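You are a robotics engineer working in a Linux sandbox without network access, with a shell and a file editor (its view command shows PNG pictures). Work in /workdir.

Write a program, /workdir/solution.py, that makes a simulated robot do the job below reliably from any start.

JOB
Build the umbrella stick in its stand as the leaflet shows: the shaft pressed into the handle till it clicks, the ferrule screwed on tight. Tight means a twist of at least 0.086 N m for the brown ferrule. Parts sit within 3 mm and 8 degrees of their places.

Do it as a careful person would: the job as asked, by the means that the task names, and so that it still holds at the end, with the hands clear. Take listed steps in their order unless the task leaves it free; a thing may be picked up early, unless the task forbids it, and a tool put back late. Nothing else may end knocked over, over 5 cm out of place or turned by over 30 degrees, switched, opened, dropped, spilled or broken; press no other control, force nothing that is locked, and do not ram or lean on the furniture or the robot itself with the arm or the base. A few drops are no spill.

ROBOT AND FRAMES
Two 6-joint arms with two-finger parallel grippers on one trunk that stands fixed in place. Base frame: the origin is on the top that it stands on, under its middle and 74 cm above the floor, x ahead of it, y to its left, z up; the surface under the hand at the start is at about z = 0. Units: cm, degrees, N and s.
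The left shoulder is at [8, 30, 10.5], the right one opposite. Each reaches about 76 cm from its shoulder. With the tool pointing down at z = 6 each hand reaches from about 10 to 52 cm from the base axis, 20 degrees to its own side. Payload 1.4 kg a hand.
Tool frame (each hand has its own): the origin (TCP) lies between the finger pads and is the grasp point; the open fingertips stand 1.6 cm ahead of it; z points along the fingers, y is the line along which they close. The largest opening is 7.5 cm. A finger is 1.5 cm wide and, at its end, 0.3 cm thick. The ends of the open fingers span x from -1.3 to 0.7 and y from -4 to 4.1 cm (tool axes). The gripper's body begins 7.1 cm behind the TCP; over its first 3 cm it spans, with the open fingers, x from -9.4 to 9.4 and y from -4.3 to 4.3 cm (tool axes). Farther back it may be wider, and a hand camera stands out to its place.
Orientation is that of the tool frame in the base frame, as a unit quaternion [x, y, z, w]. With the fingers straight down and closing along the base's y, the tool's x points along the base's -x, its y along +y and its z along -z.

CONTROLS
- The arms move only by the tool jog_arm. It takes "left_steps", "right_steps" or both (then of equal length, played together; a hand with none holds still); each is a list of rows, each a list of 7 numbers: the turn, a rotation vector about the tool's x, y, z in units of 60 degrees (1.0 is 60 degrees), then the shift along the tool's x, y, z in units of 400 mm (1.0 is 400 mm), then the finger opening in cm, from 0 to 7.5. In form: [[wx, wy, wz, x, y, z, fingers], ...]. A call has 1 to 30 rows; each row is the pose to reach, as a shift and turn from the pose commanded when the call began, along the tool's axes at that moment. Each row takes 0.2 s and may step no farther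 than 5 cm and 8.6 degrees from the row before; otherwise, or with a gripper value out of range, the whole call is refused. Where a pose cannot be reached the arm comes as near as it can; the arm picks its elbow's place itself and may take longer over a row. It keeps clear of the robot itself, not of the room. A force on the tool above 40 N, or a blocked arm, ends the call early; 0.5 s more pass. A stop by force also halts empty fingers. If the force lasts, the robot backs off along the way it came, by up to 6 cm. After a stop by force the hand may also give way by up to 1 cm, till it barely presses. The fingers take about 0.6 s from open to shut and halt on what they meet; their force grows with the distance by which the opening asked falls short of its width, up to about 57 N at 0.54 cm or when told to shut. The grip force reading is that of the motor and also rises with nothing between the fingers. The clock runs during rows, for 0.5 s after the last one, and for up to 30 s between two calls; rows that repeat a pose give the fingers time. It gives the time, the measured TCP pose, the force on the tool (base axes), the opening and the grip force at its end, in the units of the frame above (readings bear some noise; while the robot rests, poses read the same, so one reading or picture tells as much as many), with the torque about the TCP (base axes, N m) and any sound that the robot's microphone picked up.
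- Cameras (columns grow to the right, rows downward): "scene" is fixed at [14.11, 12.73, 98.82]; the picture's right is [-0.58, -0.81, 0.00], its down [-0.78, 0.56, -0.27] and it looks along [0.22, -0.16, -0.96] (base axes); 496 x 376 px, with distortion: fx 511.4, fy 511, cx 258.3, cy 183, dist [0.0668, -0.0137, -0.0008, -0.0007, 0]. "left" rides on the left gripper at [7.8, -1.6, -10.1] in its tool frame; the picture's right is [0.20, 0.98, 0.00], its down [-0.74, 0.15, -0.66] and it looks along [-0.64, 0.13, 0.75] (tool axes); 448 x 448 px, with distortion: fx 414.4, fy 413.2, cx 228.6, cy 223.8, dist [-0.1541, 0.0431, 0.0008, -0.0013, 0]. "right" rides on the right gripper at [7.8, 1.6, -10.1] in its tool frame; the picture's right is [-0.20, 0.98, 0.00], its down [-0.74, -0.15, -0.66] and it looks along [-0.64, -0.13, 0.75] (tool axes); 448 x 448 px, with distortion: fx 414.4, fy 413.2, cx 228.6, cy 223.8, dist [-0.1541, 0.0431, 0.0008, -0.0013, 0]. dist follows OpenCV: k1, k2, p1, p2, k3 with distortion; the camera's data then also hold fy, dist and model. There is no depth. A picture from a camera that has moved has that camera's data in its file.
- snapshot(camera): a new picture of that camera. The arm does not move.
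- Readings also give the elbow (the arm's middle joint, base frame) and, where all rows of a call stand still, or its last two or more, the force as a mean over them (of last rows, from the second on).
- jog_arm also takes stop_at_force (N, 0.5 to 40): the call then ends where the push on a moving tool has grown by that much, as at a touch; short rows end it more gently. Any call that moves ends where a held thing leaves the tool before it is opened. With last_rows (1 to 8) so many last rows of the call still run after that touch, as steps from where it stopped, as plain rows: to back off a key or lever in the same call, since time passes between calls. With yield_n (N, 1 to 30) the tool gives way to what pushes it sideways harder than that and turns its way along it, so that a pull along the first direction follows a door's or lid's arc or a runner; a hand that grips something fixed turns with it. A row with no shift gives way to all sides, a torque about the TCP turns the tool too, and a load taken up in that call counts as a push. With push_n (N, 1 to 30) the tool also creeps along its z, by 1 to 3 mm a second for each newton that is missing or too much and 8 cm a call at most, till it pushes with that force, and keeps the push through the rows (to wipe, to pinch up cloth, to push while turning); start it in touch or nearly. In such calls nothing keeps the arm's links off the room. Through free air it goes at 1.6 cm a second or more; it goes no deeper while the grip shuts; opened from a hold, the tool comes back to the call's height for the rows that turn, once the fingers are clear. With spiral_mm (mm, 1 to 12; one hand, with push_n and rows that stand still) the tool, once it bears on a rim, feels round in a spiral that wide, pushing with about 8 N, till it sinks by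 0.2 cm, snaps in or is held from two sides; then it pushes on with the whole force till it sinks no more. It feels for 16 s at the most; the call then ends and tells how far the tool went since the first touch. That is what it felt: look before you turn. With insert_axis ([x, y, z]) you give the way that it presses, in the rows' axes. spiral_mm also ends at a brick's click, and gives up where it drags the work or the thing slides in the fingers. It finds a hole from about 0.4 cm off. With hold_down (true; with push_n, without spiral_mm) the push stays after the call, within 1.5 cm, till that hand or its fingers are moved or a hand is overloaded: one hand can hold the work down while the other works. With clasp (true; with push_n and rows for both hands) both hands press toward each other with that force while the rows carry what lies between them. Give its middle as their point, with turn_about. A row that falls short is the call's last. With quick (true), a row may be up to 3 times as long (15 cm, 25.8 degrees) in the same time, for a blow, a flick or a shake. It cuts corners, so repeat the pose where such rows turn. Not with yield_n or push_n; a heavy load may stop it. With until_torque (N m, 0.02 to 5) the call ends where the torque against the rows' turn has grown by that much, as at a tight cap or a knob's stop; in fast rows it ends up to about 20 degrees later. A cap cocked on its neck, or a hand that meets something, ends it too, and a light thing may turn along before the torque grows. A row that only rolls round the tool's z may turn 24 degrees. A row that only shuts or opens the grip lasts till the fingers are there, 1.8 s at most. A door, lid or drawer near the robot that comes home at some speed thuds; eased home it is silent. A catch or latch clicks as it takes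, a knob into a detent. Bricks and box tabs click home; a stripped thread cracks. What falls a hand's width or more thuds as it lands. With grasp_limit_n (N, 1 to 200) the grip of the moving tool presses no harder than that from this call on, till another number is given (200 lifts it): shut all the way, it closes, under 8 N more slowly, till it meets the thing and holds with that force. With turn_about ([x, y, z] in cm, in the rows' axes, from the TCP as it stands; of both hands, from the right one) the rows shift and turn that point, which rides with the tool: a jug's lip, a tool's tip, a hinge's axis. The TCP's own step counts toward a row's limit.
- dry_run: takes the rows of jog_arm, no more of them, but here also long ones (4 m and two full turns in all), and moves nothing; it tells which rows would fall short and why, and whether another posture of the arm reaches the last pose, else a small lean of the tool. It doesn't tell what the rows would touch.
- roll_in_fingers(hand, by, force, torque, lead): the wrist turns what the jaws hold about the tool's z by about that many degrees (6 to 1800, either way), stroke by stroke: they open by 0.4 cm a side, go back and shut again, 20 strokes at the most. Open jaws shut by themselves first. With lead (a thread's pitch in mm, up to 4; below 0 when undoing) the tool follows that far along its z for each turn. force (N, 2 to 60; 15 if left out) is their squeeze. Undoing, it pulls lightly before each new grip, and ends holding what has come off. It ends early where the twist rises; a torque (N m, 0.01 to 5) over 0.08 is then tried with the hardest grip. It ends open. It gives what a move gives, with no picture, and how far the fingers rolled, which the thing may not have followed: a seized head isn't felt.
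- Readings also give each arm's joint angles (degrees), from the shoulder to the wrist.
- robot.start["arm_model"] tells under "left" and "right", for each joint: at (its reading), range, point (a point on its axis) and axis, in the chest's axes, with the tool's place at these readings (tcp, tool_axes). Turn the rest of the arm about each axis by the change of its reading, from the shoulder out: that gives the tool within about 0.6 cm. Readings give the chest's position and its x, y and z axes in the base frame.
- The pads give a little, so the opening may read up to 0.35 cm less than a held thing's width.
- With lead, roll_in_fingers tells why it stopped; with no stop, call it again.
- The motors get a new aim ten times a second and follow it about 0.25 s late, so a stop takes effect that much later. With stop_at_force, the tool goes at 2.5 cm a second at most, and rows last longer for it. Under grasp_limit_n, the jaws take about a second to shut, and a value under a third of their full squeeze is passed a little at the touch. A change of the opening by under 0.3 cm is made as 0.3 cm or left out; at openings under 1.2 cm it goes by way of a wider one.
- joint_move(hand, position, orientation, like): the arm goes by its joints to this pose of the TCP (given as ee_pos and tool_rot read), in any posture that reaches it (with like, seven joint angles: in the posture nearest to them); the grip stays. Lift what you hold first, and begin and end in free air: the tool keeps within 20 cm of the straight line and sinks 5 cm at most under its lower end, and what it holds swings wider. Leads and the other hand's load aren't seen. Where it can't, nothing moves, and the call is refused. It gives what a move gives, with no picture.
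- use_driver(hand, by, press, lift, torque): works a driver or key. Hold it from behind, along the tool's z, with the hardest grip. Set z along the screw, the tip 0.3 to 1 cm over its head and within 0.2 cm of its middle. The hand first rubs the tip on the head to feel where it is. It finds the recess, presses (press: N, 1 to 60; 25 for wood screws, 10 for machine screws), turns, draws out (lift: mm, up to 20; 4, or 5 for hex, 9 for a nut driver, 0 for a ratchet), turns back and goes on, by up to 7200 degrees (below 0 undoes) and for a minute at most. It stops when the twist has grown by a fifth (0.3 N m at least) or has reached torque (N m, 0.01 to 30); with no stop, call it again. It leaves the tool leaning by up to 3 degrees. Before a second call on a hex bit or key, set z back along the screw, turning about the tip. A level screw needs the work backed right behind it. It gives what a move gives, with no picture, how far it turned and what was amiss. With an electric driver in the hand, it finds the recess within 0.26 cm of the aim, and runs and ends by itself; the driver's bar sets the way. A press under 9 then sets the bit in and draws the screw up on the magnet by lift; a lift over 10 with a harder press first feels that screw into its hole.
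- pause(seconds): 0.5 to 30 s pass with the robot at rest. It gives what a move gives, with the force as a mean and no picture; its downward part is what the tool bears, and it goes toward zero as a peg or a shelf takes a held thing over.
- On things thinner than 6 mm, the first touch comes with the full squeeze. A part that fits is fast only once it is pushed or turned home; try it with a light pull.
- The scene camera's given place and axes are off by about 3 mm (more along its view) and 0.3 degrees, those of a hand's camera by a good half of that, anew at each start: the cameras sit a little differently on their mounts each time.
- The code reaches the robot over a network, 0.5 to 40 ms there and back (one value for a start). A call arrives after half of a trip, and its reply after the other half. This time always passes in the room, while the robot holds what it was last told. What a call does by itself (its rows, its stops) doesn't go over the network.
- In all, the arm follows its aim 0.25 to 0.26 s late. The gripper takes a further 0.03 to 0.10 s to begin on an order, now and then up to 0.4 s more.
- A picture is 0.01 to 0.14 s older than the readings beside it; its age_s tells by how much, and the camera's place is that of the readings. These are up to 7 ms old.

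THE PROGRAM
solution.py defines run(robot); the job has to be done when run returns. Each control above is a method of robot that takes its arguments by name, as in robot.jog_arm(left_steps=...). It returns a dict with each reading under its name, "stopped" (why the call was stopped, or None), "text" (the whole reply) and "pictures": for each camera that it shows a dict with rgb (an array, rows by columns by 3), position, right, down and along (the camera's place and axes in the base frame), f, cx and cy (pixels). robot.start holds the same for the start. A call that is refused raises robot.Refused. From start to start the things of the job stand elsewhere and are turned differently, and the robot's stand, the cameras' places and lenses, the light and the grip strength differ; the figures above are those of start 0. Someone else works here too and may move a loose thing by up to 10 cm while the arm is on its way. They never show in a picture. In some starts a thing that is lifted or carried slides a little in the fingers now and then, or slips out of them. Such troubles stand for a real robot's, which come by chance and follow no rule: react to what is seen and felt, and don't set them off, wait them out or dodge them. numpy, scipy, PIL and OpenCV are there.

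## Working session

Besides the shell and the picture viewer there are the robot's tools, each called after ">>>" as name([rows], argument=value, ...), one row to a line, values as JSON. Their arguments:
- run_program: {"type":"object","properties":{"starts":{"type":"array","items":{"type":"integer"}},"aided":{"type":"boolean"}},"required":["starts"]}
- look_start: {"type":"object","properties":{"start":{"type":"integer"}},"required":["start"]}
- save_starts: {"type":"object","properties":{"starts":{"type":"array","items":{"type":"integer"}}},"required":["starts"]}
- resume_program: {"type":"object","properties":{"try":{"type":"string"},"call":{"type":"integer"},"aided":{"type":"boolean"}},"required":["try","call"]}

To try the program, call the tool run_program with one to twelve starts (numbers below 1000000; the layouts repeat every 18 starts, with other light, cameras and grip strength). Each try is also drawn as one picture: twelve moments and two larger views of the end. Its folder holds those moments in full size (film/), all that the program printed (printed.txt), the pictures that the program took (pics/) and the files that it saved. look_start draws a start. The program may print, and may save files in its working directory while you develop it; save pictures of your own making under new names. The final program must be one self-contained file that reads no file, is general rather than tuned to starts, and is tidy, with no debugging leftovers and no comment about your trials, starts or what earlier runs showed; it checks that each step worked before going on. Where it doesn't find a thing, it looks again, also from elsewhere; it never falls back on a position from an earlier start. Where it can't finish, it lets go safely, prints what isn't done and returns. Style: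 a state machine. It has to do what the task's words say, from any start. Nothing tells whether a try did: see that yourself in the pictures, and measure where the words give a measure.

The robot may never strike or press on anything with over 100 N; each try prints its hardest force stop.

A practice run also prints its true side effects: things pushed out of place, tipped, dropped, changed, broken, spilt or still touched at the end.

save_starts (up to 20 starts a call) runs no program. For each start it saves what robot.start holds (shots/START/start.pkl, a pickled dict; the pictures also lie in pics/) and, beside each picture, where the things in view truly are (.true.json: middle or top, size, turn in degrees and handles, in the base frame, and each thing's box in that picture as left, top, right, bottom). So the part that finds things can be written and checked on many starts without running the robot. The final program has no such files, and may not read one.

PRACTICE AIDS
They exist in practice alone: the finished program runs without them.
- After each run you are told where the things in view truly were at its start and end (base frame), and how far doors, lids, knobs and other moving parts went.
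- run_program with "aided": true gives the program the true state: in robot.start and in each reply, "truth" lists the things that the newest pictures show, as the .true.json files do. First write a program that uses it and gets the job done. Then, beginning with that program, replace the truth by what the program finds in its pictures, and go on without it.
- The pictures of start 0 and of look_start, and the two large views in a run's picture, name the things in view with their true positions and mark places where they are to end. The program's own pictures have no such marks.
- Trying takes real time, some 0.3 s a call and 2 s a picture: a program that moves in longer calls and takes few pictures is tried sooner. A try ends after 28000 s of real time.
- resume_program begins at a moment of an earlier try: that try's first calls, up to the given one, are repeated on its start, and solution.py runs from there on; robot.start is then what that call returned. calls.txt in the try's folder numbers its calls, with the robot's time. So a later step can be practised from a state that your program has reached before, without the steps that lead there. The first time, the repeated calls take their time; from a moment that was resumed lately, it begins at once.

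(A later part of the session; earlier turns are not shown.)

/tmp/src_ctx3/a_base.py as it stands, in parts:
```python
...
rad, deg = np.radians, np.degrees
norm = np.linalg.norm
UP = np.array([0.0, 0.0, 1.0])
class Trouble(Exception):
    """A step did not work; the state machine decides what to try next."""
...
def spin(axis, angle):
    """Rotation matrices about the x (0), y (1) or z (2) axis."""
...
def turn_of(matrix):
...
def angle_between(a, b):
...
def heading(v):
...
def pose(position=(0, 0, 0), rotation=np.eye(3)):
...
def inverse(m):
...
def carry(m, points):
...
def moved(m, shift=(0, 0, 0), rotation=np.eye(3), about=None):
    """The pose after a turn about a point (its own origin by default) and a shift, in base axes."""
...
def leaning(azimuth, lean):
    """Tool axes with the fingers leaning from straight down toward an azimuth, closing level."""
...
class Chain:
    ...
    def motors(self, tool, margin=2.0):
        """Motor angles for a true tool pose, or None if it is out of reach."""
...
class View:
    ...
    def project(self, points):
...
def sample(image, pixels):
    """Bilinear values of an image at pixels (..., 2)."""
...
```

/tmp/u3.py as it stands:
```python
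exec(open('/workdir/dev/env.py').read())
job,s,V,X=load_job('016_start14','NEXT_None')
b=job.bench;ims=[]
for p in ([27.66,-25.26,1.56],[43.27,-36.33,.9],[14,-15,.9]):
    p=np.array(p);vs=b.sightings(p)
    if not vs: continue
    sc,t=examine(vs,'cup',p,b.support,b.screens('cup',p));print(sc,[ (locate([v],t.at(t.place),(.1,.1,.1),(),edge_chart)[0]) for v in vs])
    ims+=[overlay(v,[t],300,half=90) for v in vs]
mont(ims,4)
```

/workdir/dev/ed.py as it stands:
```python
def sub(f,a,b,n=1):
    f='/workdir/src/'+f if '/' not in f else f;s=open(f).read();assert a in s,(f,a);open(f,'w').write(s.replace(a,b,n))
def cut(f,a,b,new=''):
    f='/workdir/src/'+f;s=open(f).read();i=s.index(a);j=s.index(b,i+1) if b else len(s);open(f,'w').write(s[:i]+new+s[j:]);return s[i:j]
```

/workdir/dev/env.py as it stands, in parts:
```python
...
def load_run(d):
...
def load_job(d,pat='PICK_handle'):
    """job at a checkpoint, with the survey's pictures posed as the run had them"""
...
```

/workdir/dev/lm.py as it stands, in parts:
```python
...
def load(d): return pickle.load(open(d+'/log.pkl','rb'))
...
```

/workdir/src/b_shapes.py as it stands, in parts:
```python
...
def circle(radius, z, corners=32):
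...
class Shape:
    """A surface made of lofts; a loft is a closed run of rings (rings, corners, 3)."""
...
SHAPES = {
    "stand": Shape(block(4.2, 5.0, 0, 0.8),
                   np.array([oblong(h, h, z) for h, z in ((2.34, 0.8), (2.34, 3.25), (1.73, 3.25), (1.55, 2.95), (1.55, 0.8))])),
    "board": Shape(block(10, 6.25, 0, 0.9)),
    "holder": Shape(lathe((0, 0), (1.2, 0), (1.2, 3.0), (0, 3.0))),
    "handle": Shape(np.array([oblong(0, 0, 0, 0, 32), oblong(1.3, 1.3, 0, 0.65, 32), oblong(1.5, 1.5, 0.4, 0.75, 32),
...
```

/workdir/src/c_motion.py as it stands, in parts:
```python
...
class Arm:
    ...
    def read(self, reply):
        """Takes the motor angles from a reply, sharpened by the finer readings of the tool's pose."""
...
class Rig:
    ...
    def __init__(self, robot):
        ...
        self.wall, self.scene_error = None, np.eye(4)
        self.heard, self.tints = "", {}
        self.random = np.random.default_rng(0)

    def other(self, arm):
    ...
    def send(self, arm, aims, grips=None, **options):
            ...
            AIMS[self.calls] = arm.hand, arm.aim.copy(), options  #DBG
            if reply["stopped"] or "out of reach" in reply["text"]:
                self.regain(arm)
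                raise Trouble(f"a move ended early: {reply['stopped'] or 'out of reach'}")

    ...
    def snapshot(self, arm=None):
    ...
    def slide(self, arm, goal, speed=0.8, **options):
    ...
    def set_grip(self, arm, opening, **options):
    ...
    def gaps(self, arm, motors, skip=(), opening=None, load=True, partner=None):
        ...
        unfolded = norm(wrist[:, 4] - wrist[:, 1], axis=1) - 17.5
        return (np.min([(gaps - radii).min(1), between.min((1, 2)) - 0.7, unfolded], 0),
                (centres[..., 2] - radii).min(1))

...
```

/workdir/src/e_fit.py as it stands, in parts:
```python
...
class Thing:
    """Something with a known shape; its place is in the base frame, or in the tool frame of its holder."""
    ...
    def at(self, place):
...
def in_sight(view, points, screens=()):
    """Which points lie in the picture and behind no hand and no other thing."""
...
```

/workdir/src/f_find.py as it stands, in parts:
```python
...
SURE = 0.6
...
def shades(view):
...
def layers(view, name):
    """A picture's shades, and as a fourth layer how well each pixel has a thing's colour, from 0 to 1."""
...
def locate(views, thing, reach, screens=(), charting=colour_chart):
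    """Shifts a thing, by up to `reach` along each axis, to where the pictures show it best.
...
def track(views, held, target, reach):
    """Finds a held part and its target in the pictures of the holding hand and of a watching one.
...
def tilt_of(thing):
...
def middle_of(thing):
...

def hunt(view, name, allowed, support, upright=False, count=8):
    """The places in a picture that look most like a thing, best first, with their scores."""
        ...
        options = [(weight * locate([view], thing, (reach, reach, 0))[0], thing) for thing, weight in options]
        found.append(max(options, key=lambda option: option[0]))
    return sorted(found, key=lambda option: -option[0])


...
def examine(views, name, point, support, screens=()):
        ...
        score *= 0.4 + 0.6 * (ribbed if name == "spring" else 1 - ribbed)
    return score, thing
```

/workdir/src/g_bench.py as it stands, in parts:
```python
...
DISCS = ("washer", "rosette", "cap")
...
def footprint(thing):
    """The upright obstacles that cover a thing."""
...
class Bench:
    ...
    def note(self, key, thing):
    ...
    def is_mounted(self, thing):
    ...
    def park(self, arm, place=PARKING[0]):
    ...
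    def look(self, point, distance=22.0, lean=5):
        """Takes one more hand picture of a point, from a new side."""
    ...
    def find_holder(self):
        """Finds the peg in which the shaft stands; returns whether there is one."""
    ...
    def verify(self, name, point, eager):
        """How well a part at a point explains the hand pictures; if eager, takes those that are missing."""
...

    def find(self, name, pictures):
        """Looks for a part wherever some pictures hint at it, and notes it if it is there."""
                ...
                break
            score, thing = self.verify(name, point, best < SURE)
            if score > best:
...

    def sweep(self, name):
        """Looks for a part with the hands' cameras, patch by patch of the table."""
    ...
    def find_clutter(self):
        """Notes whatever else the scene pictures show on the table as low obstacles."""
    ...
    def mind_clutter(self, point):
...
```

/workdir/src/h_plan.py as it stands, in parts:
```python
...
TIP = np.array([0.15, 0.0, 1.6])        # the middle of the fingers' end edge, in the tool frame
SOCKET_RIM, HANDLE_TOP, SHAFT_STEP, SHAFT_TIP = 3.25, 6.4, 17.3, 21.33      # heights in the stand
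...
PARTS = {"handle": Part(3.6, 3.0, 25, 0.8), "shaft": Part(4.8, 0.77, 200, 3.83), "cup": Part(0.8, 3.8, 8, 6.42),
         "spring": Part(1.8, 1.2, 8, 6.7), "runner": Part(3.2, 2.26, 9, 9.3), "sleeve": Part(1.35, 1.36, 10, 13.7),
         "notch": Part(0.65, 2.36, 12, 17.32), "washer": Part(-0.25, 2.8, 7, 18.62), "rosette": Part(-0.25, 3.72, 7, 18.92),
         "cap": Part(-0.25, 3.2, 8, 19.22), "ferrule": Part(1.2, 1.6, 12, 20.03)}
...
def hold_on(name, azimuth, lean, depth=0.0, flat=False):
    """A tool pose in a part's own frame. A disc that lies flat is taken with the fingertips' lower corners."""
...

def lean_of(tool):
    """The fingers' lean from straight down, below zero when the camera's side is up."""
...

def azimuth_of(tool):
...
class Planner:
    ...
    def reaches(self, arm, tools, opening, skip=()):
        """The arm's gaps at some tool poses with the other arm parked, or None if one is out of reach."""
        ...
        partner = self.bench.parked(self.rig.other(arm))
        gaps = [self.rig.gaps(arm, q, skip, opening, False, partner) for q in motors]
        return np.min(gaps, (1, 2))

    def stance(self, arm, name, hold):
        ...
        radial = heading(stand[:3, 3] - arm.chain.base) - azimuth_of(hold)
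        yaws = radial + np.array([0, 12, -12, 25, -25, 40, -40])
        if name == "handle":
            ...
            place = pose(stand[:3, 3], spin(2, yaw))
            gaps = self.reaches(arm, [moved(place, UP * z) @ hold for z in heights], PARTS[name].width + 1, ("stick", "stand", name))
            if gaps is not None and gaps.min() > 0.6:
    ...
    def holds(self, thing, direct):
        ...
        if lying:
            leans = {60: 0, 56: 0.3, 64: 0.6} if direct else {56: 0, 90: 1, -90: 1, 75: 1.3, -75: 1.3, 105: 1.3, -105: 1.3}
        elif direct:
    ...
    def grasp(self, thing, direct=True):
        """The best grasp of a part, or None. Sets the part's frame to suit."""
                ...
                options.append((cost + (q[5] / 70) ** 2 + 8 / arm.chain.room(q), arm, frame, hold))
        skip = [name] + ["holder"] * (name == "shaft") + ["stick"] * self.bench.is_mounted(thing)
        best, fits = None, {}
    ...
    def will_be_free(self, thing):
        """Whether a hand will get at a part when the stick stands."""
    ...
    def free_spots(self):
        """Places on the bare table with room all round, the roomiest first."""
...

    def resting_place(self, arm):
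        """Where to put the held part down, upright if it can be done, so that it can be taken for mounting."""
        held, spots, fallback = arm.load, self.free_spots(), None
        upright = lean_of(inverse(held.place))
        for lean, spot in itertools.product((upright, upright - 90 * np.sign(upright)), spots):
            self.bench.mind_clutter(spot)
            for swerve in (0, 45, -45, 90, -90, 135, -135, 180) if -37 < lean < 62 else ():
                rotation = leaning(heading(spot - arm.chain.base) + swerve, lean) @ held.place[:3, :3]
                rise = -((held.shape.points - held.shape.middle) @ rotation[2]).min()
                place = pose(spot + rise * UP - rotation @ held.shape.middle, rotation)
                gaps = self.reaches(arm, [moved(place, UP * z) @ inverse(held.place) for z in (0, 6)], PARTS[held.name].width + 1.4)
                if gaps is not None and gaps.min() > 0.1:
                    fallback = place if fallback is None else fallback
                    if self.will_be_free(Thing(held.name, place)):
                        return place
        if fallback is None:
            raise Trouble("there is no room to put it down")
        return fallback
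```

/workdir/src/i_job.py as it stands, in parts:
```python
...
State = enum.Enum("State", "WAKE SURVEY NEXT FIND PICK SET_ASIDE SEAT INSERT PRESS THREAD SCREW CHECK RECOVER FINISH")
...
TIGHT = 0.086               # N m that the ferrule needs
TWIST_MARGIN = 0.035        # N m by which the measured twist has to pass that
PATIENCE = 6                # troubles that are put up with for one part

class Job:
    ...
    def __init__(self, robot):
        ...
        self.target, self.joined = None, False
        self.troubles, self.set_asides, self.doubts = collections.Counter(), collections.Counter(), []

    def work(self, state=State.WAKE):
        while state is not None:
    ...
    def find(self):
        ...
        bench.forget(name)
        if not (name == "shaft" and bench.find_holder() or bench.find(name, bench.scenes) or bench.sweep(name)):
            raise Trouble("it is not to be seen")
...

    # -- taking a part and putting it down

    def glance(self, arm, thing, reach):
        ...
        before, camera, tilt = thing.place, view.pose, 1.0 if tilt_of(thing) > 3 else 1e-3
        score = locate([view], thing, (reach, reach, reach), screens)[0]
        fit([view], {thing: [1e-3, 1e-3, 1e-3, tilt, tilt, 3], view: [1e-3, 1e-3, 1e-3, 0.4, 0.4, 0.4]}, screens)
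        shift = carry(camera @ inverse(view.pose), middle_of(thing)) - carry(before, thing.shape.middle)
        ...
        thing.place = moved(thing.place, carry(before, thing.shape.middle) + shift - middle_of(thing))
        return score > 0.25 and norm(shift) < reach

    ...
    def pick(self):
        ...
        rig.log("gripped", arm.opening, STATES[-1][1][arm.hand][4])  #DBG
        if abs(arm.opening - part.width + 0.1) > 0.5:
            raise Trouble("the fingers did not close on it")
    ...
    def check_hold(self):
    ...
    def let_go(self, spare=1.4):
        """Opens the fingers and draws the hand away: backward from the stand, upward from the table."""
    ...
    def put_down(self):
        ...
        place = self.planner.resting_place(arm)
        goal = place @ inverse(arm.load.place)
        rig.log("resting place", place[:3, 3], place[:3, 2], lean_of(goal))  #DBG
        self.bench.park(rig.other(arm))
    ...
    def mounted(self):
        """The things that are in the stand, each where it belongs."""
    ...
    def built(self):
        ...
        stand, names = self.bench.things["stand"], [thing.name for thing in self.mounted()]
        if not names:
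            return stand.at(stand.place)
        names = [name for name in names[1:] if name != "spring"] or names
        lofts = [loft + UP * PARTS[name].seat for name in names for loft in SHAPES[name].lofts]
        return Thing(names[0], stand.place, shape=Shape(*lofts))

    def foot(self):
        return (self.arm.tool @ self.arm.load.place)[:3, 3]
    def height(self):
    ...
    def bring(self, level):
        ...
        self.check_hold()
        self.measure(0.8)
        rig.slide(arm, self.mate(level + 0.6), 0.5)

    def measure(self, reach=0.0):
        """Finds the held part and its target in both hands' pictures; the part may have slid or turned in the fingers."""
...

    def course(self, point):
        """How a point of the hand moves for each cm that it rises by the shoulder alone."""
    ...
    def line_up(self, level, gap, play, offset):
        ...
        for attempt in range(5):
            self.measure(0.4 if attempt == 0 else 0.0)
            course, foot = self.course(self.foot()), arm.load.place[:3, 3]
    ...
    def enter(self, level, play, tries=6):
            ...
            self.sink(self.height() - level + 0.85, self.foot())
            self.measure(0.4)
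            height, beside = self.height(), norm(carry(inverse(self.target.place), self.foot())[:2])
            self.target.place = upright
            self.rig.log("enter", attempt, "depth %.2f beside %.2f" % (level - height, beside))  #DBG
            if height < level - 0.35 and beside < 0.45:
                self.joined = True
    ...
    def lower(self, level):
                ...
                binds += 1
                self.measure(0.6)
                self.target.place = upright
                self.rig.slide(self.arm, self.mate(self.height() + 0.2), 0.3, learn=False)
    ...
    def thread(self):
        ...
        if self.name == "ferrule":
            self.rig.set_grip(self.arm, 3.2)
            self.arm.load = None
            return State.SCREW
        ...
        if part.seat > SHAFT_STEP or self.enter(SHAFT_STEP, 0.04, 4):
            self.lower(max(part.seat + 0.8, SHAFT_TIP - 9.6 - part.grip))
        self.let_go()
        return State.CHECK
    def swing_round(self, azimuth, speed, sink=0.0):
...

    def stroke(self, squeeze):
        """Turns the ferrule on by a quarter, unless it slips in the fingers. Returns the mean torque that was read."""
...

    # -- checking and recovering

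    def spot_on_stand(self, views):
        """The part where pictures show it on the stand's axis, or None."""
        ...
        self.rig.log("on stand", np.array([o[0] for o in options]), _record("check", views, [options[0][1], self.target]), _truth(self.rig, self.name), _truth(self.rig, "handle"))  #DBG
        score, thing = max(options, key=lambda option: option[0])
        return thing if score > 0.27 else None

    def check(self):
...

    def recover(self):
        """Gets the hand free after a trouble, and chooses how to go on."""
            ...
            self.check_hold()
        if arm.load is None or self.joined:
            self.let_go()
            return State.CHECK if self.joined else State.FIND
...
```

```bash
cd /workdir; cp -r src /tmp/src_bak_016; cat > /tmp/e1.py <<'E'
exec(open('/workdir/dev/ed.py').read())
# spacing between the arms
sub('c_motion.py','self.heard, self.tints = "", {}\n','self.heard, self.tints, self.spacing = "", {}, 2.0\n')
sub('c_motion.py','between.min((1, 2)) - 0.7','between.min((1, 2)) - self.spacing')
sub('c_motion.py','''            if reply["stopped"] or "out of reach" in reply["text"]:
''','''            if reply["stopped"] or "out of reach" in reply["text"]:
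                self.spacing += 0.8 * ("other arm" in reply["text"])
''')
# spill, hole
sub('f_find.py','def hunt(view','''def spill(view, thing):
    """The share of a brightly coloured thing's surroundings that has its colour as well."""
    if thing.name not in ("handle", "cup", "washer", "rosette"):
        return 0.0
    pixels, ways = view.project(carry(thing.place, thing.shape.points)), circle(1, 0, 24)[:, :2]
    centre, gap = pixels.mean(0), 0.5 * view.focal[0] / norm(middle_of(thing) - view.eye) + 1
    return sample(layers(view, thing.name), centre + ways * (((pixels - centre) @ ways.T).max(0) + gap)[:, None])[:, 3].mean()


def hunt(view''')
sub('f_find.py','''        found.append(max(options, key=lambda option: option[0]))
''','''        score, thing = max(options, key=lambda option: option[0])
        found.append((score * (1 - spill(view, thing)) ** 2, thing))
''')
sub('f_find.py','''    return score, thing
''','''    return score * (1 - np.mean([spill(view, thing) for view in views])) ** 3, thing
''')
sub('g_bench.py','self.verify(name, point, best < SURE)','self.verify(name, point, best < SURE + 0.1)')
sub('g_bench.py','''    def find(self, name, pictures):''','''    def find_hole(self, handle):
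        """Looks at an end of the handle, and turns its frame over if the hole is at the other end than was thought."""
        over = handle.place @ pose(2 * handle.shape.middle, spin(0, 180))
        ends = [place @ pose(2 * handle.shape.middle) for place in (handle.place, over)]
        for _ in range(5):
            options = [(angle_between(view.eye - end[:3, 3], end[:3, 2]), k, view) for k, end in enumerate(ends)
                       for view in self.views if norm(view.eye - end[:3, 3]) < 40 and in_sight(view, carry(end, circle(1, 0, 8))).all()]
            angle, k, view = min(options, key=lambda option: option[0], default=(90, 0, None))
            if angle < 65:
                light = [sample(shades(view), view.project(carry(ends[k], circle(radius, 0))))[:, 2] for radius in (0.1, 0.3, 0.5, 0.9)]
                self.rig.log("hole", k, angle, np.median(light[3]) - np.min(light[:3]))  #DBG
                if (np.median(light[3]) - np.min(light[:3]) > 0.3) == (k == 1):
                    handle.place = over
                return
            self.look(middle_of(handle), 24, 30)

    def find(self, name, pictures):''')
sub('g_bench.py','''        return score, thing

    def find_hole''','''        if name == "handle" and score > 0.35 and tilt_of(thing) > 20:
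            self.find_hole(thing)
        return score, thing

    def find_hole''')
# planner
sub('h_plan.py','yaws = radial + np.array([0, 12, -12, 25, -25, 40, -40])','yaws = radial + np.array([0, 12, -12, 25, -25, 40, -40, 55, -55])')
sub('h_plan.py','leans = {60: 0, 56: 0.3, 64: 0.6} if direct','leans = {60: 0, 56: 0.3, 64: 0.6, 72: 1.2, 80: 1.8, 90: 2.4} if direct')
cut('h_plan.py','    def resting_place',None,'''    def resting_place(self, arm):
        """Where to put the held part down, upright if it can be done, so that it can be taken for mounting."""
        held, fallback, upright = arm.load, None, lean_of(inverse(arm.load.place))
        leans = [lean for lean in (upright, upright - 90 * np.sign(upright)) if -37 < lean < 62]
        for lean, spot in itertools.product(leans, self.free_spots()):
            self.bench.mind_clutter(spot)
            for swerve in sorted(range(-165, 181, 45 if lean == upright else 15), key=abs):
                rotation = leaning(heading(spot - arm.chain.base) + swerve, lean) @ held.place[:3, :3]
                centre = spot - UP * ((held.shape.points - held.shape.middle) @ rotation[2]).min()
                place = pose(centre - rotation @ held.shape.middle, rotation)
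                tools = [moved(place, UP * z) @ inverse(held.place) for z in (0.7 * (held.name in DISCS), 6)]
                gaps = self.reaches(arm, tools, PARTS[held.name].width + 1.4)
                if gaps is not None and gaps.min() > 0.1:
                    fallback = place if fallback is None else fallback
                    if all(self.will_be_free(Thing(held.name, moved(place, rotation=spin(2, error), about=centre)))
                           for error in (0, -9, 9)):
                        return place
        if fallback is None:
            raise Trouble("there is no room to put it down")
        return fallback
''')
# job
sub('i_job.py','goal = place @ inverse(arm.load.place)\n','goal = moved(place, 0.7 * UP * (self.name in DISCS)) @ inverse(arm.load.place)\n')
sub('i_job.py','if abs(arm.opening - part.width + 0.1) > 0.5:','if abs(arm.opening - part.width + 0.05) > 0.3:')
sub('i_job.py','''        score = locate([view], thing, (reach, reach, reach), screens)[0]
''','''        score = [locate([view], thing, (span, span, span), screens)[0] for span in (reach, 0.25)][-1]
''')
sub('i_job.py','return score > 0.25 and norm(shift) < reach','return score > 0.25 and norm(shift) < 1.0')
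cut('i_job.py','        if not names:\n','    def foot(','''        names = [name for name in names[1:] if name != "spring"] or names
        lofts = [loft + UP * PARTS[name].seat for name in names for loft in SHAPES[name].lofts]
        return Thing("stand", stand.place, shape=Shape(*(lofts or stand.shape.lofts)))

''')
cut('i_job.py','    def measure(','    def course(','''    def measure(self, reach=0.3):
        """Finds the held part and its target in both hands' pictures."""
        rig, held, target = self.rig, self.arm.load, self.target
        self.check_hold()
        views = [rig.snapshot(self.arm), rig.snapshot(rig.other(self.arm))]
        before = held.place, target.place  #DBG
        target.shape.middle = UP * self.height()
        support = track(views, held, target, reach)
        rig.log("measure", _record("measure", views, [held, target]), support.pop("options"), "held", held.place[:3, 3] - before[0][:3, 3], turn_of(held.place[:3, :3] @ before[0][:3, :3].T)[1].round(1), "target", carry(target.place, UP * self.height()) - carry(before[1], UP * self.height()), (target.place[:2, 2] * 57.3).round(1), np.array([v[0] for v in support.values()]).round(1),  #DBG
                "rel", carry(inverse(target.place), self.foot()), "tilt %.1f" % angle_between((self.arm.tool @ held.place)[:3, 2], target.place[:3, 2]), _truth(rig, held.name))  #DBG

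''')
sub('i_job.py','self.measure(0.4 if attempt == 0 else 0.0)','self.measure(0.6 if attempt == 0 else 0.3)')
sub('i_job.py','''            self.measure(0.4)
            height''','''            self.measure(0.8)
            height''')
sub('i_job.py','beside < 0.45','beside < 0.33')
sub('i_job.py','self.measure(0.6)\n                self.target','self.measure(0.8)\n                self.target')
sub('i_job.py','''            self.lower(max(part.seat + 0.8, SHAFT_TIP - 9.6 - part.grip))
''','''            room = 7.1 / max(np.cos(rad(lean_of(self.arm.tool))), 0.1)
            self.lower(max(part.seat + 0.8, SHAFT_TIP - room - part.grip, 10.0))
''')
cut('i_job.py','    def spot_on_stand','    def recover','''    def seen_on_stand(self, views, level):
        """How clearly the best of some pictures shows the part on the stand's axis, its foot at a level."""
        scores = [0.0]
        for view in views:
            stick = self.built()
            thing = Thing(self.name, stick.place @ pose(UP * level))
            stick.shape.middle = UP * level + thing.shape.middle
            locate([view], stick, (0.8, 0.8, 0.3), [thing], edge_chart)
            edges, colour = (locate([view], thing.at(stick.place @ pose(UP * level)), (0.25,) * 3, [stick], charting)[0]
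                             for charting in (edge_chart, colour_chart))
            scores.append(edges * colour ** 0.25)
        self.rig.log("on stand", round(level, 2), np.array(scores[1:]), _record("check", views, [thing, stick]), _truth(self.rig, self.name), _truth(self.rig, "handle"))  #DBG
        return max(scores)

    def check(self):
        """Looks whether the part has reached its seat; one that hangs higher up is taken off and put on again."""
        bench, name, seat = self.bench, self.name, PARTS[self.name].seat
        stand = bench.things["stand"].place
        views, bench.views, bench.tried = [self.rig.snapshot(arm) for arm in self.rig.arms], [], []
        self.joined = False
        for _ in range(3):
            if self.seen_on_stand(views, seat) > SEEN:
                return self.tick_off()
            if bench.look(carry(stand, UP * seat + SHAPES[name].middle), 24, 35):
                views = bench.views[-1:]
        low, high = {"handle": (1.4, SOCKET_RIM), "shaft": (4.4, HANDLE_TOP)}.get(name, (max(seat + 0.6, SHAFT_STEP), SHAFT_TIP))
        score, level = max((self.seen_on_stand(bench.views, level), level) for level in np.arange(low, high + 0.3, 0.5))
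        if score < SEEN:
            self.unseen.add(name)
            raise Trouble("it is not to be seen on the stand")
        bench.note(name, Thing(name, stand @ pose(UP * level)))
        self.troubles[name] += 1
        return State.PICK if self.troubles[name] <= PATIENCE else State.FINISH

    def tick_off(self):
        self.todo.remove(self.name)
        self.rig.obstacles["stick"] = [p for thing in self.mounted() for p in footprint(thing)]
        return State.NEXT

''')
sub('i_job.py','PATIENCE = 6 ','SEEN = 0.43                 # score from which a part counts as seen on the stand\nPATIENCE = 6 ')
sub('i_job.py','''collections.Counter(), collections.Counter(), []
''','''collections.Counter(), collections.Counter(), []
        self.unseen = set()
''')
cut('i_job.py','        if not (name == "shaft" and bench.find_holder()','    # -- taking a part','''        if name == "shaft" and bench.find_holder() or bench.find(name, bench.scenes) or bench.sweep(name):
            self.unseen.discard(name)
            bench.find_clutter()
            return State.PICK
        if name not in self.unseen:
            raise Trouble("it is not to be seen")
        self.doubts.append(f"the {name} was let go on the stick but not seen there")
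        return self.tick_off()

''')
sub('i_job.py','''        if arm.load is None or self.joined:
            self.let_go()''','''        self.bench.park(self.rig.other(arm))
        if arm.load is None or self.joined:
            self.let_go()''')
cut('i_job.py','    def stroke(','    # -- checking and recovering','''    def stroke(self, squeeze, stops=(10, -10, -30, -45)):
        """Turns the ferrule on by a quarter, unless it slips in the fingers. Returns the mean torque at some stops."""
        self.swing_round(45, 4.0)
        self.rig.squeeze(self.arm, squeeze)
        if self.arm.opening < 1.0:
            raise Trouble("it is not on the tip")
        torques = [self.swing_round(azimuth, 3.0, 0.35) for azimuth in stops]
        self.rig.snapshot(self.arm) if len(stops) > 1 else None  #DBG
        self.rig.log("stroke", squeeze, np.array(torques), np.mean(torques).round(3), STATES[-1][1][self.arm.hand][4], _truth(self.rig, "ferrule"), _truth(self.rig, "shaft"))  #DBG
        self.rig.set_grip(self.arm, 3.8)
        return np.mean(torques)

    def screw(self):
        """Screws the ferrule on. The fingers are the torque limiter, and the twist is what they bear beyond free running."""
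        rig, arm = self.rig, self.arm
        self.bench.park(rig.other(arm))
        rig.slide(arm, pose(carry(self.target.place, UP * (PARTS["ferrule"].seat + 0.4))) @ hold_on("ferrule", azimuth_of(arm.tool), 40))
        for _ in range(9):
            self.stroke(8, [-45])
        free = np.mean([self.stroke(8) for _ in range(4)])
        squeeze, twists = 36, [0.0]
        while min(twists[-2:]) < TIGHT + TWIST_MARGIN and len(twists) < 24:
            twists.append(self.stroke(squeeze) - free)
            if 0.05 < min(twists[-2:]) and twists[-1] < TIGHT + TWIST_MARGIN:
                squeeze = min(squeeze + 6, 66)
        print(f"Ferrule: twist {np.mean(twists[-2:]):.2f} N m.")
        rig.log("twists", np.array(twists))  #DBG
        if np.mean(twists[-2:]) < TIGHT:
            self.doubts.append("the ferrule did not come tight")
        self.swing_round(-8, 4.0)
        rig.squeeze(arm, 12)
        self.swing_round(4, 0.8, 0.4)
        rig.snapshot(arm), rig.log("turned back", _truth(rig, "ferrule"), _truth(rig, "shaft"))  #DBG
        self.let_go()
        return State.CHECK

''')
sub('i_job.py','self.rig.set_grip(self.arm, 3.2)\n            self.arm.load = None','self.rig.set_grip(self.arm, 3.8)\n            self.arm.load = None')
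E
python3 /tmp/e1.py && python3 /tmp/u3.py && cat > /tmp/u1.py <<'E'
exec(open('/workdir/dev/env.py').read())
job,s,V,X=load_job('016_start7','NEXT_None');job.rig.spacing=2.0
t=job.bench.things['handle'];job.bench.find_hole(t);print(t.place[:3,2]);t.place=t.place@pose(2*t.shape.middle,spin(0,180));job.bench.find_hole(t);print(t.place[:3,2])
vs=job.bench.views
for keep in (11,22,27,7):
    job.bench.views=[v for v in vs if v.index==keep];job.bench.look=lambda *a:0;job.bench.find_hole(t);print(t.place[:3,2])
for run,name in (('016_start7','handle'),('016_start13','runner'),('016_start14','cap')):
    job,s,V,X=load_job(run,'SET_ASIDE_'+name);job.rig.spacing=2.0
    job.arm.load.shape=SHAPES[name];t0=time.time();p=job.planner.resting_place(job.arm);print(name,p[:3,3],p[:3,2],time.time()-t0)
    g=job.planner.grasp(Thing(name,p));print(g and (g.arm.hand,lean_of(g.hold)))
job,s,V,X=load_job('016_start13','NEXT_None');job.rig.spacing=2.0
t=job.bench.things['runner'];print(job.planner.will_be_free(t));g=job.planner.grasp(t);print(g and (g.arm.hand,lean_of(g.hold)))
E
python3 /tmp/u1.py
```

```text
0.25558140922451944 [np.float64(0.4420216977596283), np.float64(0.6399393081665039)]
0.18072224314115815 [np.float64(0.26544874906539917), np.float64(0.32352858781814575)]
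0.8995274678201213 [np.float64(0.8565675020217896)]
hole 1 49.46161600678012 0.04881215
[ 0.28  0.96 -0.01]
hole 0 49.46161600678012 0.04881215
[ 0.28  0.96 -0.01]
[ 0.28  0.96 -0.01]
hole 1 49.46161600678012 0.04881215
[ 0.28  0.96 -0.01]
[ 0.28  0.96 -0.01]
hole 1 58.30203265238251 0.15074682
[ 0.28  0.96 -0.01]
handle [23.32 -2.47  1.5 ] [-0.47  0.88  0.  ] 24.356741905212402
None
runner [16.71  2.08  1.11] [-0.32 -0.95 -0.  ] 27.135305881500244
('left', np.float64(80.00000000000001))Traceback (most recent call last):
  File "/tmp/u1.py", line 9, in <module>
    job.arm.load.shape=SHAPES[name];t0=time.time();p=job.planner.resting_place(job.arm);print(name,p[:3,3],p[:3,2],time.time()-t0)
                                                     ~~~~~~~~~~~~~~~~~~~~~~~~~^^^^^^^^^
  File "/workdir/src/h_plan.py", line 164, in resting_place
    raise Trouble("there is no room to put it down")
Trouble: there is no room to put it down
```

```bash
cd /workdir; cat > /tmp/u1.py <<'E'
exec(open('/workdir/dev/env.py').read())
job,s,V,X=load_job('016_start7','SET_ASIDE_handle');job.rig.spacing=2.0
rig,b,P=job.rig,job.bench,job.planner
name='handle';print(P.free_spots())
for spot in P.free_spots()[:8]:
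  b.mind_clutter(spot)
  for arm in rig.arms:
   for lean in(56,60,64):
    row=''
    for yaw in range(0,360,5):
        rot=spin(2,yaw)@spin(1,90);sh=SHAPES[name];rise=-((sh.points-sh.middle)@rot[2]).min()
        pl=pose(spot+rise*UP-rot@sh.middle,rot)
        tool=[pl@hold_on(name,az,lean) for az in(0,180)];tool=[t for t in tool if -37<lean_of(t)<62][0]
        rise=4.5*UP-2*tool[:3,2]
        if arm.chain.motors(tool,4) is None: row+='.';continue
        if arm.chain.motors(moved(tool,rise),2.5) is None or arm.chain.motors(moved(tool,5*UP),2.5) is None: row+=',';continue
        g=P.reaches(arm,[tool,moved(tool,rise)],4.7,['handle'])
        row+='#' if g.min()>.1 else 'x'
    print(spot[:2],arm.hand[0],lean,row)
E
python3 /tmp/u1.py
```

```text
[array([22.,  0.,  0.]), array([18.,  0.,  0.]), array([16.,  4.,  0.]), array([14.,  0.,  0.]), array([14.,  8.,  0.]), array([18., 14.,  0.]), array([48.,  8.,  0.]), array([14., 12.,  0.]), array([ 44., -16.,   0.]), array([16., 18.,  0.]), array([18., 22.,  0.]), array([26., 12.,  0.])]
[22.  0.] l 56 ..,,,xxxxx#xxxx..................xxxxxxxx##,,,..........................
[22.  0.] l 60 .,,,,xxxxx##xxx...................xxxxxx####,,,.........................
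[22.  0.] l 64 ,,,,xxxxxx#####...................xxxxx#####,,,,........................
[22.  0.] r 56 ,.......................,,,,####xxxxxxx...................xxxxxx##xxxx,,
[22.  0.] r 60 ,,,....................,,,,######xxxxxx...................xxxxxx##xxxxx,
[22.  0.] r 64 ,,,,.................,,,,,########xxxxx...................##xxx######xxx
[18.  0.] l 56 ,,,,###xxxx###..................xxxxxxxxxx,,,,..........................
[18.  0.] l 60 ,,,####xxx####..................xxxxxxxxxxx,,,,........................,
[18.  0.] l 64 ,,############..................xxxxxxxxxxx,,,,,......................,,
[18.  0.] r 56 ,,,......................,,,xxxxxxxxxxxxx..................xxxxxxxxx####
[18.  0.] r 60 #,,,,..................,,,,xxxxxxxxxxxxxx..................xx#xxxxxx####
[18.  0.] r 64 ##,,,,,..............,,,,,#xxxxxxxxxxxxx...................####x########
[16.  4.] l 56 ,,,x#######xxxx................xxxxxxxxxxxx,,,,.......................,,
[16.  4.] l 60 ,,xx#######xxxx................xxxxxxxxxxxxx,,,,,...................,,,,
[16.  4.] l 64 ,xx########xxx.................xxxxxxxxxxxxxx,,,,,,...............,,,,,,
[16.  4.] r 56 ,,,.........................,,,xxxxxxxxxxx..................#xxxxx#####x
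[16.  4.] r 60 ,,,,......................,,,,xxxxxxxxxxx...................##xxxx#####x
[16.  4.] r 64 x,,,,....................,,,,xxxxxxxxxxxx....................##x########
[14.  0.] l 56 ,,##xxxx####x.................xxxxxxxxxxx,,,,.........................,,
[14.  0.] l 60 ,####xx#####x.................xxxxxxxxxxxx,,,,.......................,,,
[14.  0.] l 64 ,###########...................xxxxxxxxxxx,,,,,.....................,,,,
[14.  0.] r 56 ##,,,,...................,,,,xxxxxxxxxxxxxx.................xxxxxxxxxx##
[14.  0.] r 60 ###,,,,,...............,,,,,xxxxxxxxxxxxxx..................xxxxxxxxxx##
[14.  0.] r 64 ####,,,,,,,.........,,,,,,,xxxxxxxxxxxxxxx..................xx###xxxx###
[14.  8.] l 56 ,,#xxxx####xxxxx.............xxxxxxxxxxxxxx,,,,,,,.................,,,,,
[14.  8.] l 60 ,##xxxx####xxxx...............xxxxxxxxxxxxxx,,,,,,,,,...........,,,,,,,,
[14.  8.] l 64 ###########xxxx...............xxxxxxxxxxxxxxxx,,,,,,,,,,,,,,,,,,,,,,,,,#
[14.  8.] r 56 ,,............................,,,xxxxxxxxx....................###xxxxx##
[14.  8.] r 60 ,,,..........................,,,xxxxxxxxxx....................####xxx###
[14.  8.] r 64 #,,,........................,,,xxxxxxxxxxx....................##########
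[18. 14.] l 56 ,,,,,####xxxxxxxxxxxx..........xxxxxxxx#xxxxxxx,,,,,,,,,,..........,,,,,
[18. 14.] l 60 ,,,x#####xx#xxxxxxxx............xxxxxxx##xxxxxx##,,,,,,,,,,,,,,,,,,,,,,,
[18. 14.] l 64 ,,##########xxxxxxxx............xxxxxxxx##xxxx####,,,,,,,,,,,,,,,,,,,,,,
[18. 14.] r 56 ................................,,xxxxxxx.....................##xxxx#,..
[18. 14.] r 60 ................................,,xxxxxxx.....................##xxxx#,,.
[18. 14.] r 64 ................................,,xxxxxx......................###xxx#,,.
[48.  8.] l 56 ..............,####x......................xxxxx,........................
[48.  8.] l 60 ..............,####x......................xxxxx,........................
[48.  8.] l 64 .............,,####x......................xxxx,,,.......................
[48.  8.] r 56 ...............................,#.......................xx,.............
[48.  8.] r 60 ...............................,#.......................x,,.............
[48.  8.] r 64 ................................,.......................#,..............
[14. 12.] l 56 ,,########xxxxxxxx..........xxxxxxxxx#xxxxxxx,,,,,,,,,,........,,,,,,,,,
[14. 12.] l 60 ,########xxxxxxxxx...........xxxxxxxx#xxxxxxxx,,,,,,,,,,,,,,,,,,,,,,,,,,
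[14. 12.] l 64 #########xxxxxxxx.............xxxxxxx#xxxxxxxxxx,,,,,,,,,,,,,,,,,,,,,,,#
[14. 12.] r 56 ................................,,xxxxxxxx....................xx######x,
[14. 12.] r 60 ,...............................,,xxxxxxxx....................x#######x,
[14. 12.] r 64 ,,.............................,,xxxxxxxxx....................#########,
```

```bash
cd /workdir; cat > /tmp/u1.py <<'E'
exec(open('/workdir/dev/env.py').read())
job,s,V,X=load_job('016_start7','SET_ASIDE_handle');job.rig.spacing=2.0
rig,b,P=job.rig,job.bench,job.planner;arm=job.arm;held=arm.load;held.shape=SHAPES['handle']
print(held.place, lean_of(inverse(held.place)))
for spot in P.free_spots()[:4]:
    b.mind_clutter(spot);row=''
    for swerve in range(-165,181,15):
        rotation = leaning(heading(spot - arm.chain.base) + swerve, 0) @ held.place[:3, :3]
        centre = spot - UP * ((held.shape.points - held.shape.middle) @ rotation[2]).min()
        place = pose(centre - rotation @ held.shape.middle, rotation)
        tools = [moved(place, UP * z) @ inverse(held.place) for z in (0, 6)]
        gaps = P.reaches(arm, tools, 4.4)
        t0=time.time();f=P.will_be_free(Thing('handle',place));g=P.grasp(Thing('handle',place))
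        print(spot,swerve,round(heading(rotation[:,2])),gaps,f,g is not None,round(time.time()-t0,2))
E
python3 /tmp/u1.py | head -50
```

```text
[[-0.   -0.    1.   -3.43]
 [-0.    1.    0.    0.  ]
 [-1.   -0.   -0.    1.48]
 [ 0.    0.    0.    1.  ]] -89.94372641404605
[22.  0.  0.] -165 -47 None False False 0.44
[22.  0.  0.] -150 -32 None False False 0.45
[22.  0.  0.] -135 -17 None False False 0.49
[22.  0.  0.] -120 -2 [1.38 6.22] False False 0.37
[22.  0.  0.] -105 13 [1.38 6.33] False False 0.42
[22.  0.  0.] -90 28 [1.38 6.55] False False 0.53
[22.  0.  0.] -75 43 [1.38 6.68] False False 0.54
[22.  0.  0.] -60 58 [1.38 6.95] False True 0.39
[22.  0.  0.] -45 73 [1.38 7.37] False False 0.17
[22.  0.  0.] -30 88 [1.38 7.38] False False 0.17
[22.  0.  0.] -15 103 [1.38 7.38] False False 0.18
[22.  0.  0.] 0 118 [1.38 7.16] False False 0.26
[22.  0.  0.] 15 133 [1.38 6.8 ] False False 0.39
[22.  0.  0.] 30 148 [1.38 6.6 ] False True 0.41
[22.  0.  0.] 45 163 [1.38 6.56] False False 0.45
[22.  0.  0.] 60 178 [1.38 6.34] False False 0.95
[22.  0.  0.] 75 -167 [1.38 6.23] False False 0.6
[22.  0.  0.] 90 -152 [1.38 6.11] False True 0.28
[22.  0.  0.] 105 -137 [1.38 6.16] False False 0.28
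[22.  0.  0.] 120 -122 [1.38 6.38] False False 0.2
[22.  0.  0.] 135 -107 None False False 0.12
[22.  0.  0.] 150 -92 None False False 0.11
[22.  0.  0.] 165 -77 None False False 0.11
[22.  0.  0.] 180 -62 None False False 0.58
[18.  0.  0.] -165 -53 None False True 0.46
[18.  0.  0.] -150 -38 None False False 0.57
[18.  0.  0.] -135 -23 None False True 0.52
[18.  0.  0.] -120 -8 [1.38 3.97] False True 0.41
[18.  0.  0.] -105 7 [1.38 3.93] False False 0.57
[18.  0.  0.] -90 22 [1.38 4.77] False True 0.35
[18.  0.  0.] -75 37 [1.38 5.63] False True 0.52
[18.  0.  0.] -60 52 [1.38 6.68] False True 0.35
[18.  0.  0.] -45 67 [1.38 7.3 ] False True 0.24
[18.  0.  0.] -30 82 [1.38 7.38] False False 0.18
[18.  0.  0.] -15 97 [1.38 7.38] False False 0.19
[18.  0.  0.] 0 112 [1.38 7.29] False False 0.25
[18.  0.  0.] 15 127 [1.38 7.16] False False 0.27
[18.  0.  0.] 30 142 [1.38 5.89] False False 0.45
[18.  0.  0.] 45 157 [1.38 4.34] False False 0.49
[18.  0.  0.] 60 172 [1.38 3.92] False False 0.83
[18.  0.  0.] 75 -173 [1.38 4.81] False False 0.7
[18.  0.  0.] 90 -158 [1.38 6.65] False False 0.39
[18.  0.  0.] 105 -143 [1.38 7.11] False False 0.23
[18.  0.  0.] 120 -128 [1.38 6.98] False False 0.16
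[18.  0.  0.] 135 -113 None False False 0.12
[18.  0.  0.] 150 -98 None False False 0.1
```

```bash
cd /workdir; cat > /tmp/e1.py <<'E'
exec(open('/workdir/dev/ed.py').read())
sub('h_plan.py','''        gaps = [self.rig.gaps(arm, q, skip, opening, False, partner) for q in motors]
        return np.min(gaps, (1, 2))
''','''        return np.min(self.rig.gaps(arm, np.array(motors), skip, opening, False, partner), 0)
''')
sub('h_plan.py','("stick", "stand", name))','("stick", "later", "stand", name))')
sub('h_plan.py','''skip = [name] + ["holder"] * (name == "shaft") + ["stick"] * self.bench.is_mounted(thing)''','''skip = [name] + ["holder"] * (name == "shaft") + ["stick"] * self.bench.is_mounted(thing) + ["later"] * (name == "handle")''')
sub('g_bench.py','''            if angle < 65:
                light = [sample(shades(view), view.project(carry(ends[k], circle(radius, 0))))[:, 2] for radius in (0.1, 0.3, 0.5, 0.9)]
''','''            if angle < 68:
                seen = handle.at(handle.place)
                locate([view], seen, (0.6, 0.6, 0.6))
                face = moved(ends[k], seen.place[:3, 3] - handle.place[:3, 3])
                light = [sample(shades(view), view.project(carry(face, circle(radius, 0))))[:, 2] for radius in (0.1, 0.3, 0.5, 0.9)]
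''')
E
python3 /tmp/e1.py; cat > /tmp/u1.py <<'E'
exec(open('/workdir/dev/env.py').read())
job,s,V,X=load_job('016_start7','NEXT_None');job.rig.spacing=2.0
t=job.bench.things['handle']
vs=job.bench.views
for keep in (11,22,27,7):
    job.bench.views=[v for v in vs if v.index==keep];job.bench.look=lambda *a:0;job.bench.find_hole(t);print(keep,t.place[:3,2])
s,V,X=load_run('016_start7')
for f in X['fits'][:20]:
    if f[0]=='glance':
        v=V[f[1][0][0]];v.pose=f[1][0][1];job.bench.views=[v];job.bench.find_hole(Thing('handle',f[2][0][1]))
for run,name in (('016_start7','handle'),('016_start13','runner'),('016_start14','cap')):
    job,s,V,X=load_job(run,'SET_ASIDE_'+name);job.rig.spacing=2.0
    job.arm.load.shape=SHAPES[name];t0=time.time();print(job.arm.load.place);p=job.planner.resting_place(job.arm);print(name,p[:3,3],p[:3,2],time.time()-t0)
    g=job.planner.grasp(Thing(name,p));print(g and (g.arm.hand,lean_of(g.hold)))
E
python3 /tmp/u1.py
```

```text
hole 0 65.9109084855042 0.7445414
11 [ 0.28  0.96 -0.01]
hole 1 49.46161600678012 0.05182624
22 [ 0.28  0.96 -0.01]
hole 1 67.06487783254725 0.06482458
27 [ 0.28  0.96 -0.01]
hole 1 58.30203265238249 0.06893301
7 [ 0.28  0.96 -0.01]
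hole 0 67.9920268360259 0.57386756
hole 0 67.44999039713493 0.58716416
hole 0 67.41529371029429 0.51848006
hole 0 67.40521938291862 0.5914283
[[-0.   -0.    1.   -3.43]
 [-0.    1.    0.    0.  ]
 [-1.   -0.   -0.    1.48]
 [ 0.    0.    0.    1.  ]]
handle [20.52 -2.38  1.5 ] [0.53 0.85 0.  ] 1.0216593742370605
('left', np.float64(60.00000000000001))
[[ 0.   -0.    1.   -3.05]
 [ 0.    1.    0.    0.  ]
 [-1.    0.    0.    1.47]
 [ 0.    0.    0.    1.  ]]
runner [16.71  2.08  1.11] [-0.32 -0.95 -0.  ] 0.06876826286315918
('left', np.float64(80.00000000000001))
[[-0.46  0.88  0.12 -0.74]
 [ 0.89  0.46  0.05 -0.32]
 [-0.01  0.12 -0.99 -0.16]
 [ 0.    0.    0.    1.  ]]Traceback (most recent call last):
  File "/tmp/u1.py", line 13, in <module>
    job.arm.load.shape=SHAPES[name];t0=time.time();print(job.arm.load.place);p=job.planner.resting_place(job.arm);print(name,p[:3,3],p[:3,2],time.time()-t0)
                                                                               ~~~~~~~~~~~~~~~~~~~~~~~~~^^^^^^^^^
  File "/workdir/src/h_plan.py", line 163, in resting_place
    raise Trouble("there is no room to put it down")
Trouble: there is no room to put it down
```

```bash
cd /workdir; cat > /tmp/e1.py <<'E'
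exec(open('/workdir/dev/ed.py').read())
sub('h_plan.py','''                tools = [moved(place, UP * z) @ inverse(held.place) for z in (0.7 * (held.name in DISCS), 6)]
                gaps = self.reaches(arm, tools, PARTS[held.name].width + 1.4)
''','''                tool = release_pose(held, place)
                gaps = self.reaches(arm, [tool, moved(tool, 6 * UP)], PARTS[held.name].width + 1.4)
''')
sub('h_plan.py','def lean_of(tool)','''def release_pose(held, place):
    """The tool pose that sets a held part at a place, or a little higher if the fingertips would meet the table."""
    tool = place @ inverse(held.place)
    return moved(tool, UP * max(0.0, 0.45 - carry(tool, [TIP - (0.6, 0, 0), TIP + (0.6, 0, 0)])[:, 2].min()))


def lean_of(tool)''')
sub('i_job.py','goal = moved(place, 0.7 * UP * (self.name in DISCS)) @ inverse(arm.load.place)','goal = release_pose(arm.load, place)')
E
python3 /tmp/e1.py; python3 /tmp/u1.py | tail -3; python3 dev/build.py; python3 -m pyflakes solution.py 2>/dev/null | head; (nohup sh -c 'while true; do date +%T; top -bn1 | sed -n "3,4p;8,15p"; sleep 120; done' > /tmp/top.log 2>&1 &)
```

```text
 [ 0.    0.    0.    1.  ]]
cap [21.99 -0.01  0.07] [0.03 0.03 1.  ] 0.2427685260772705
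('right', np.float64(32.0))
```

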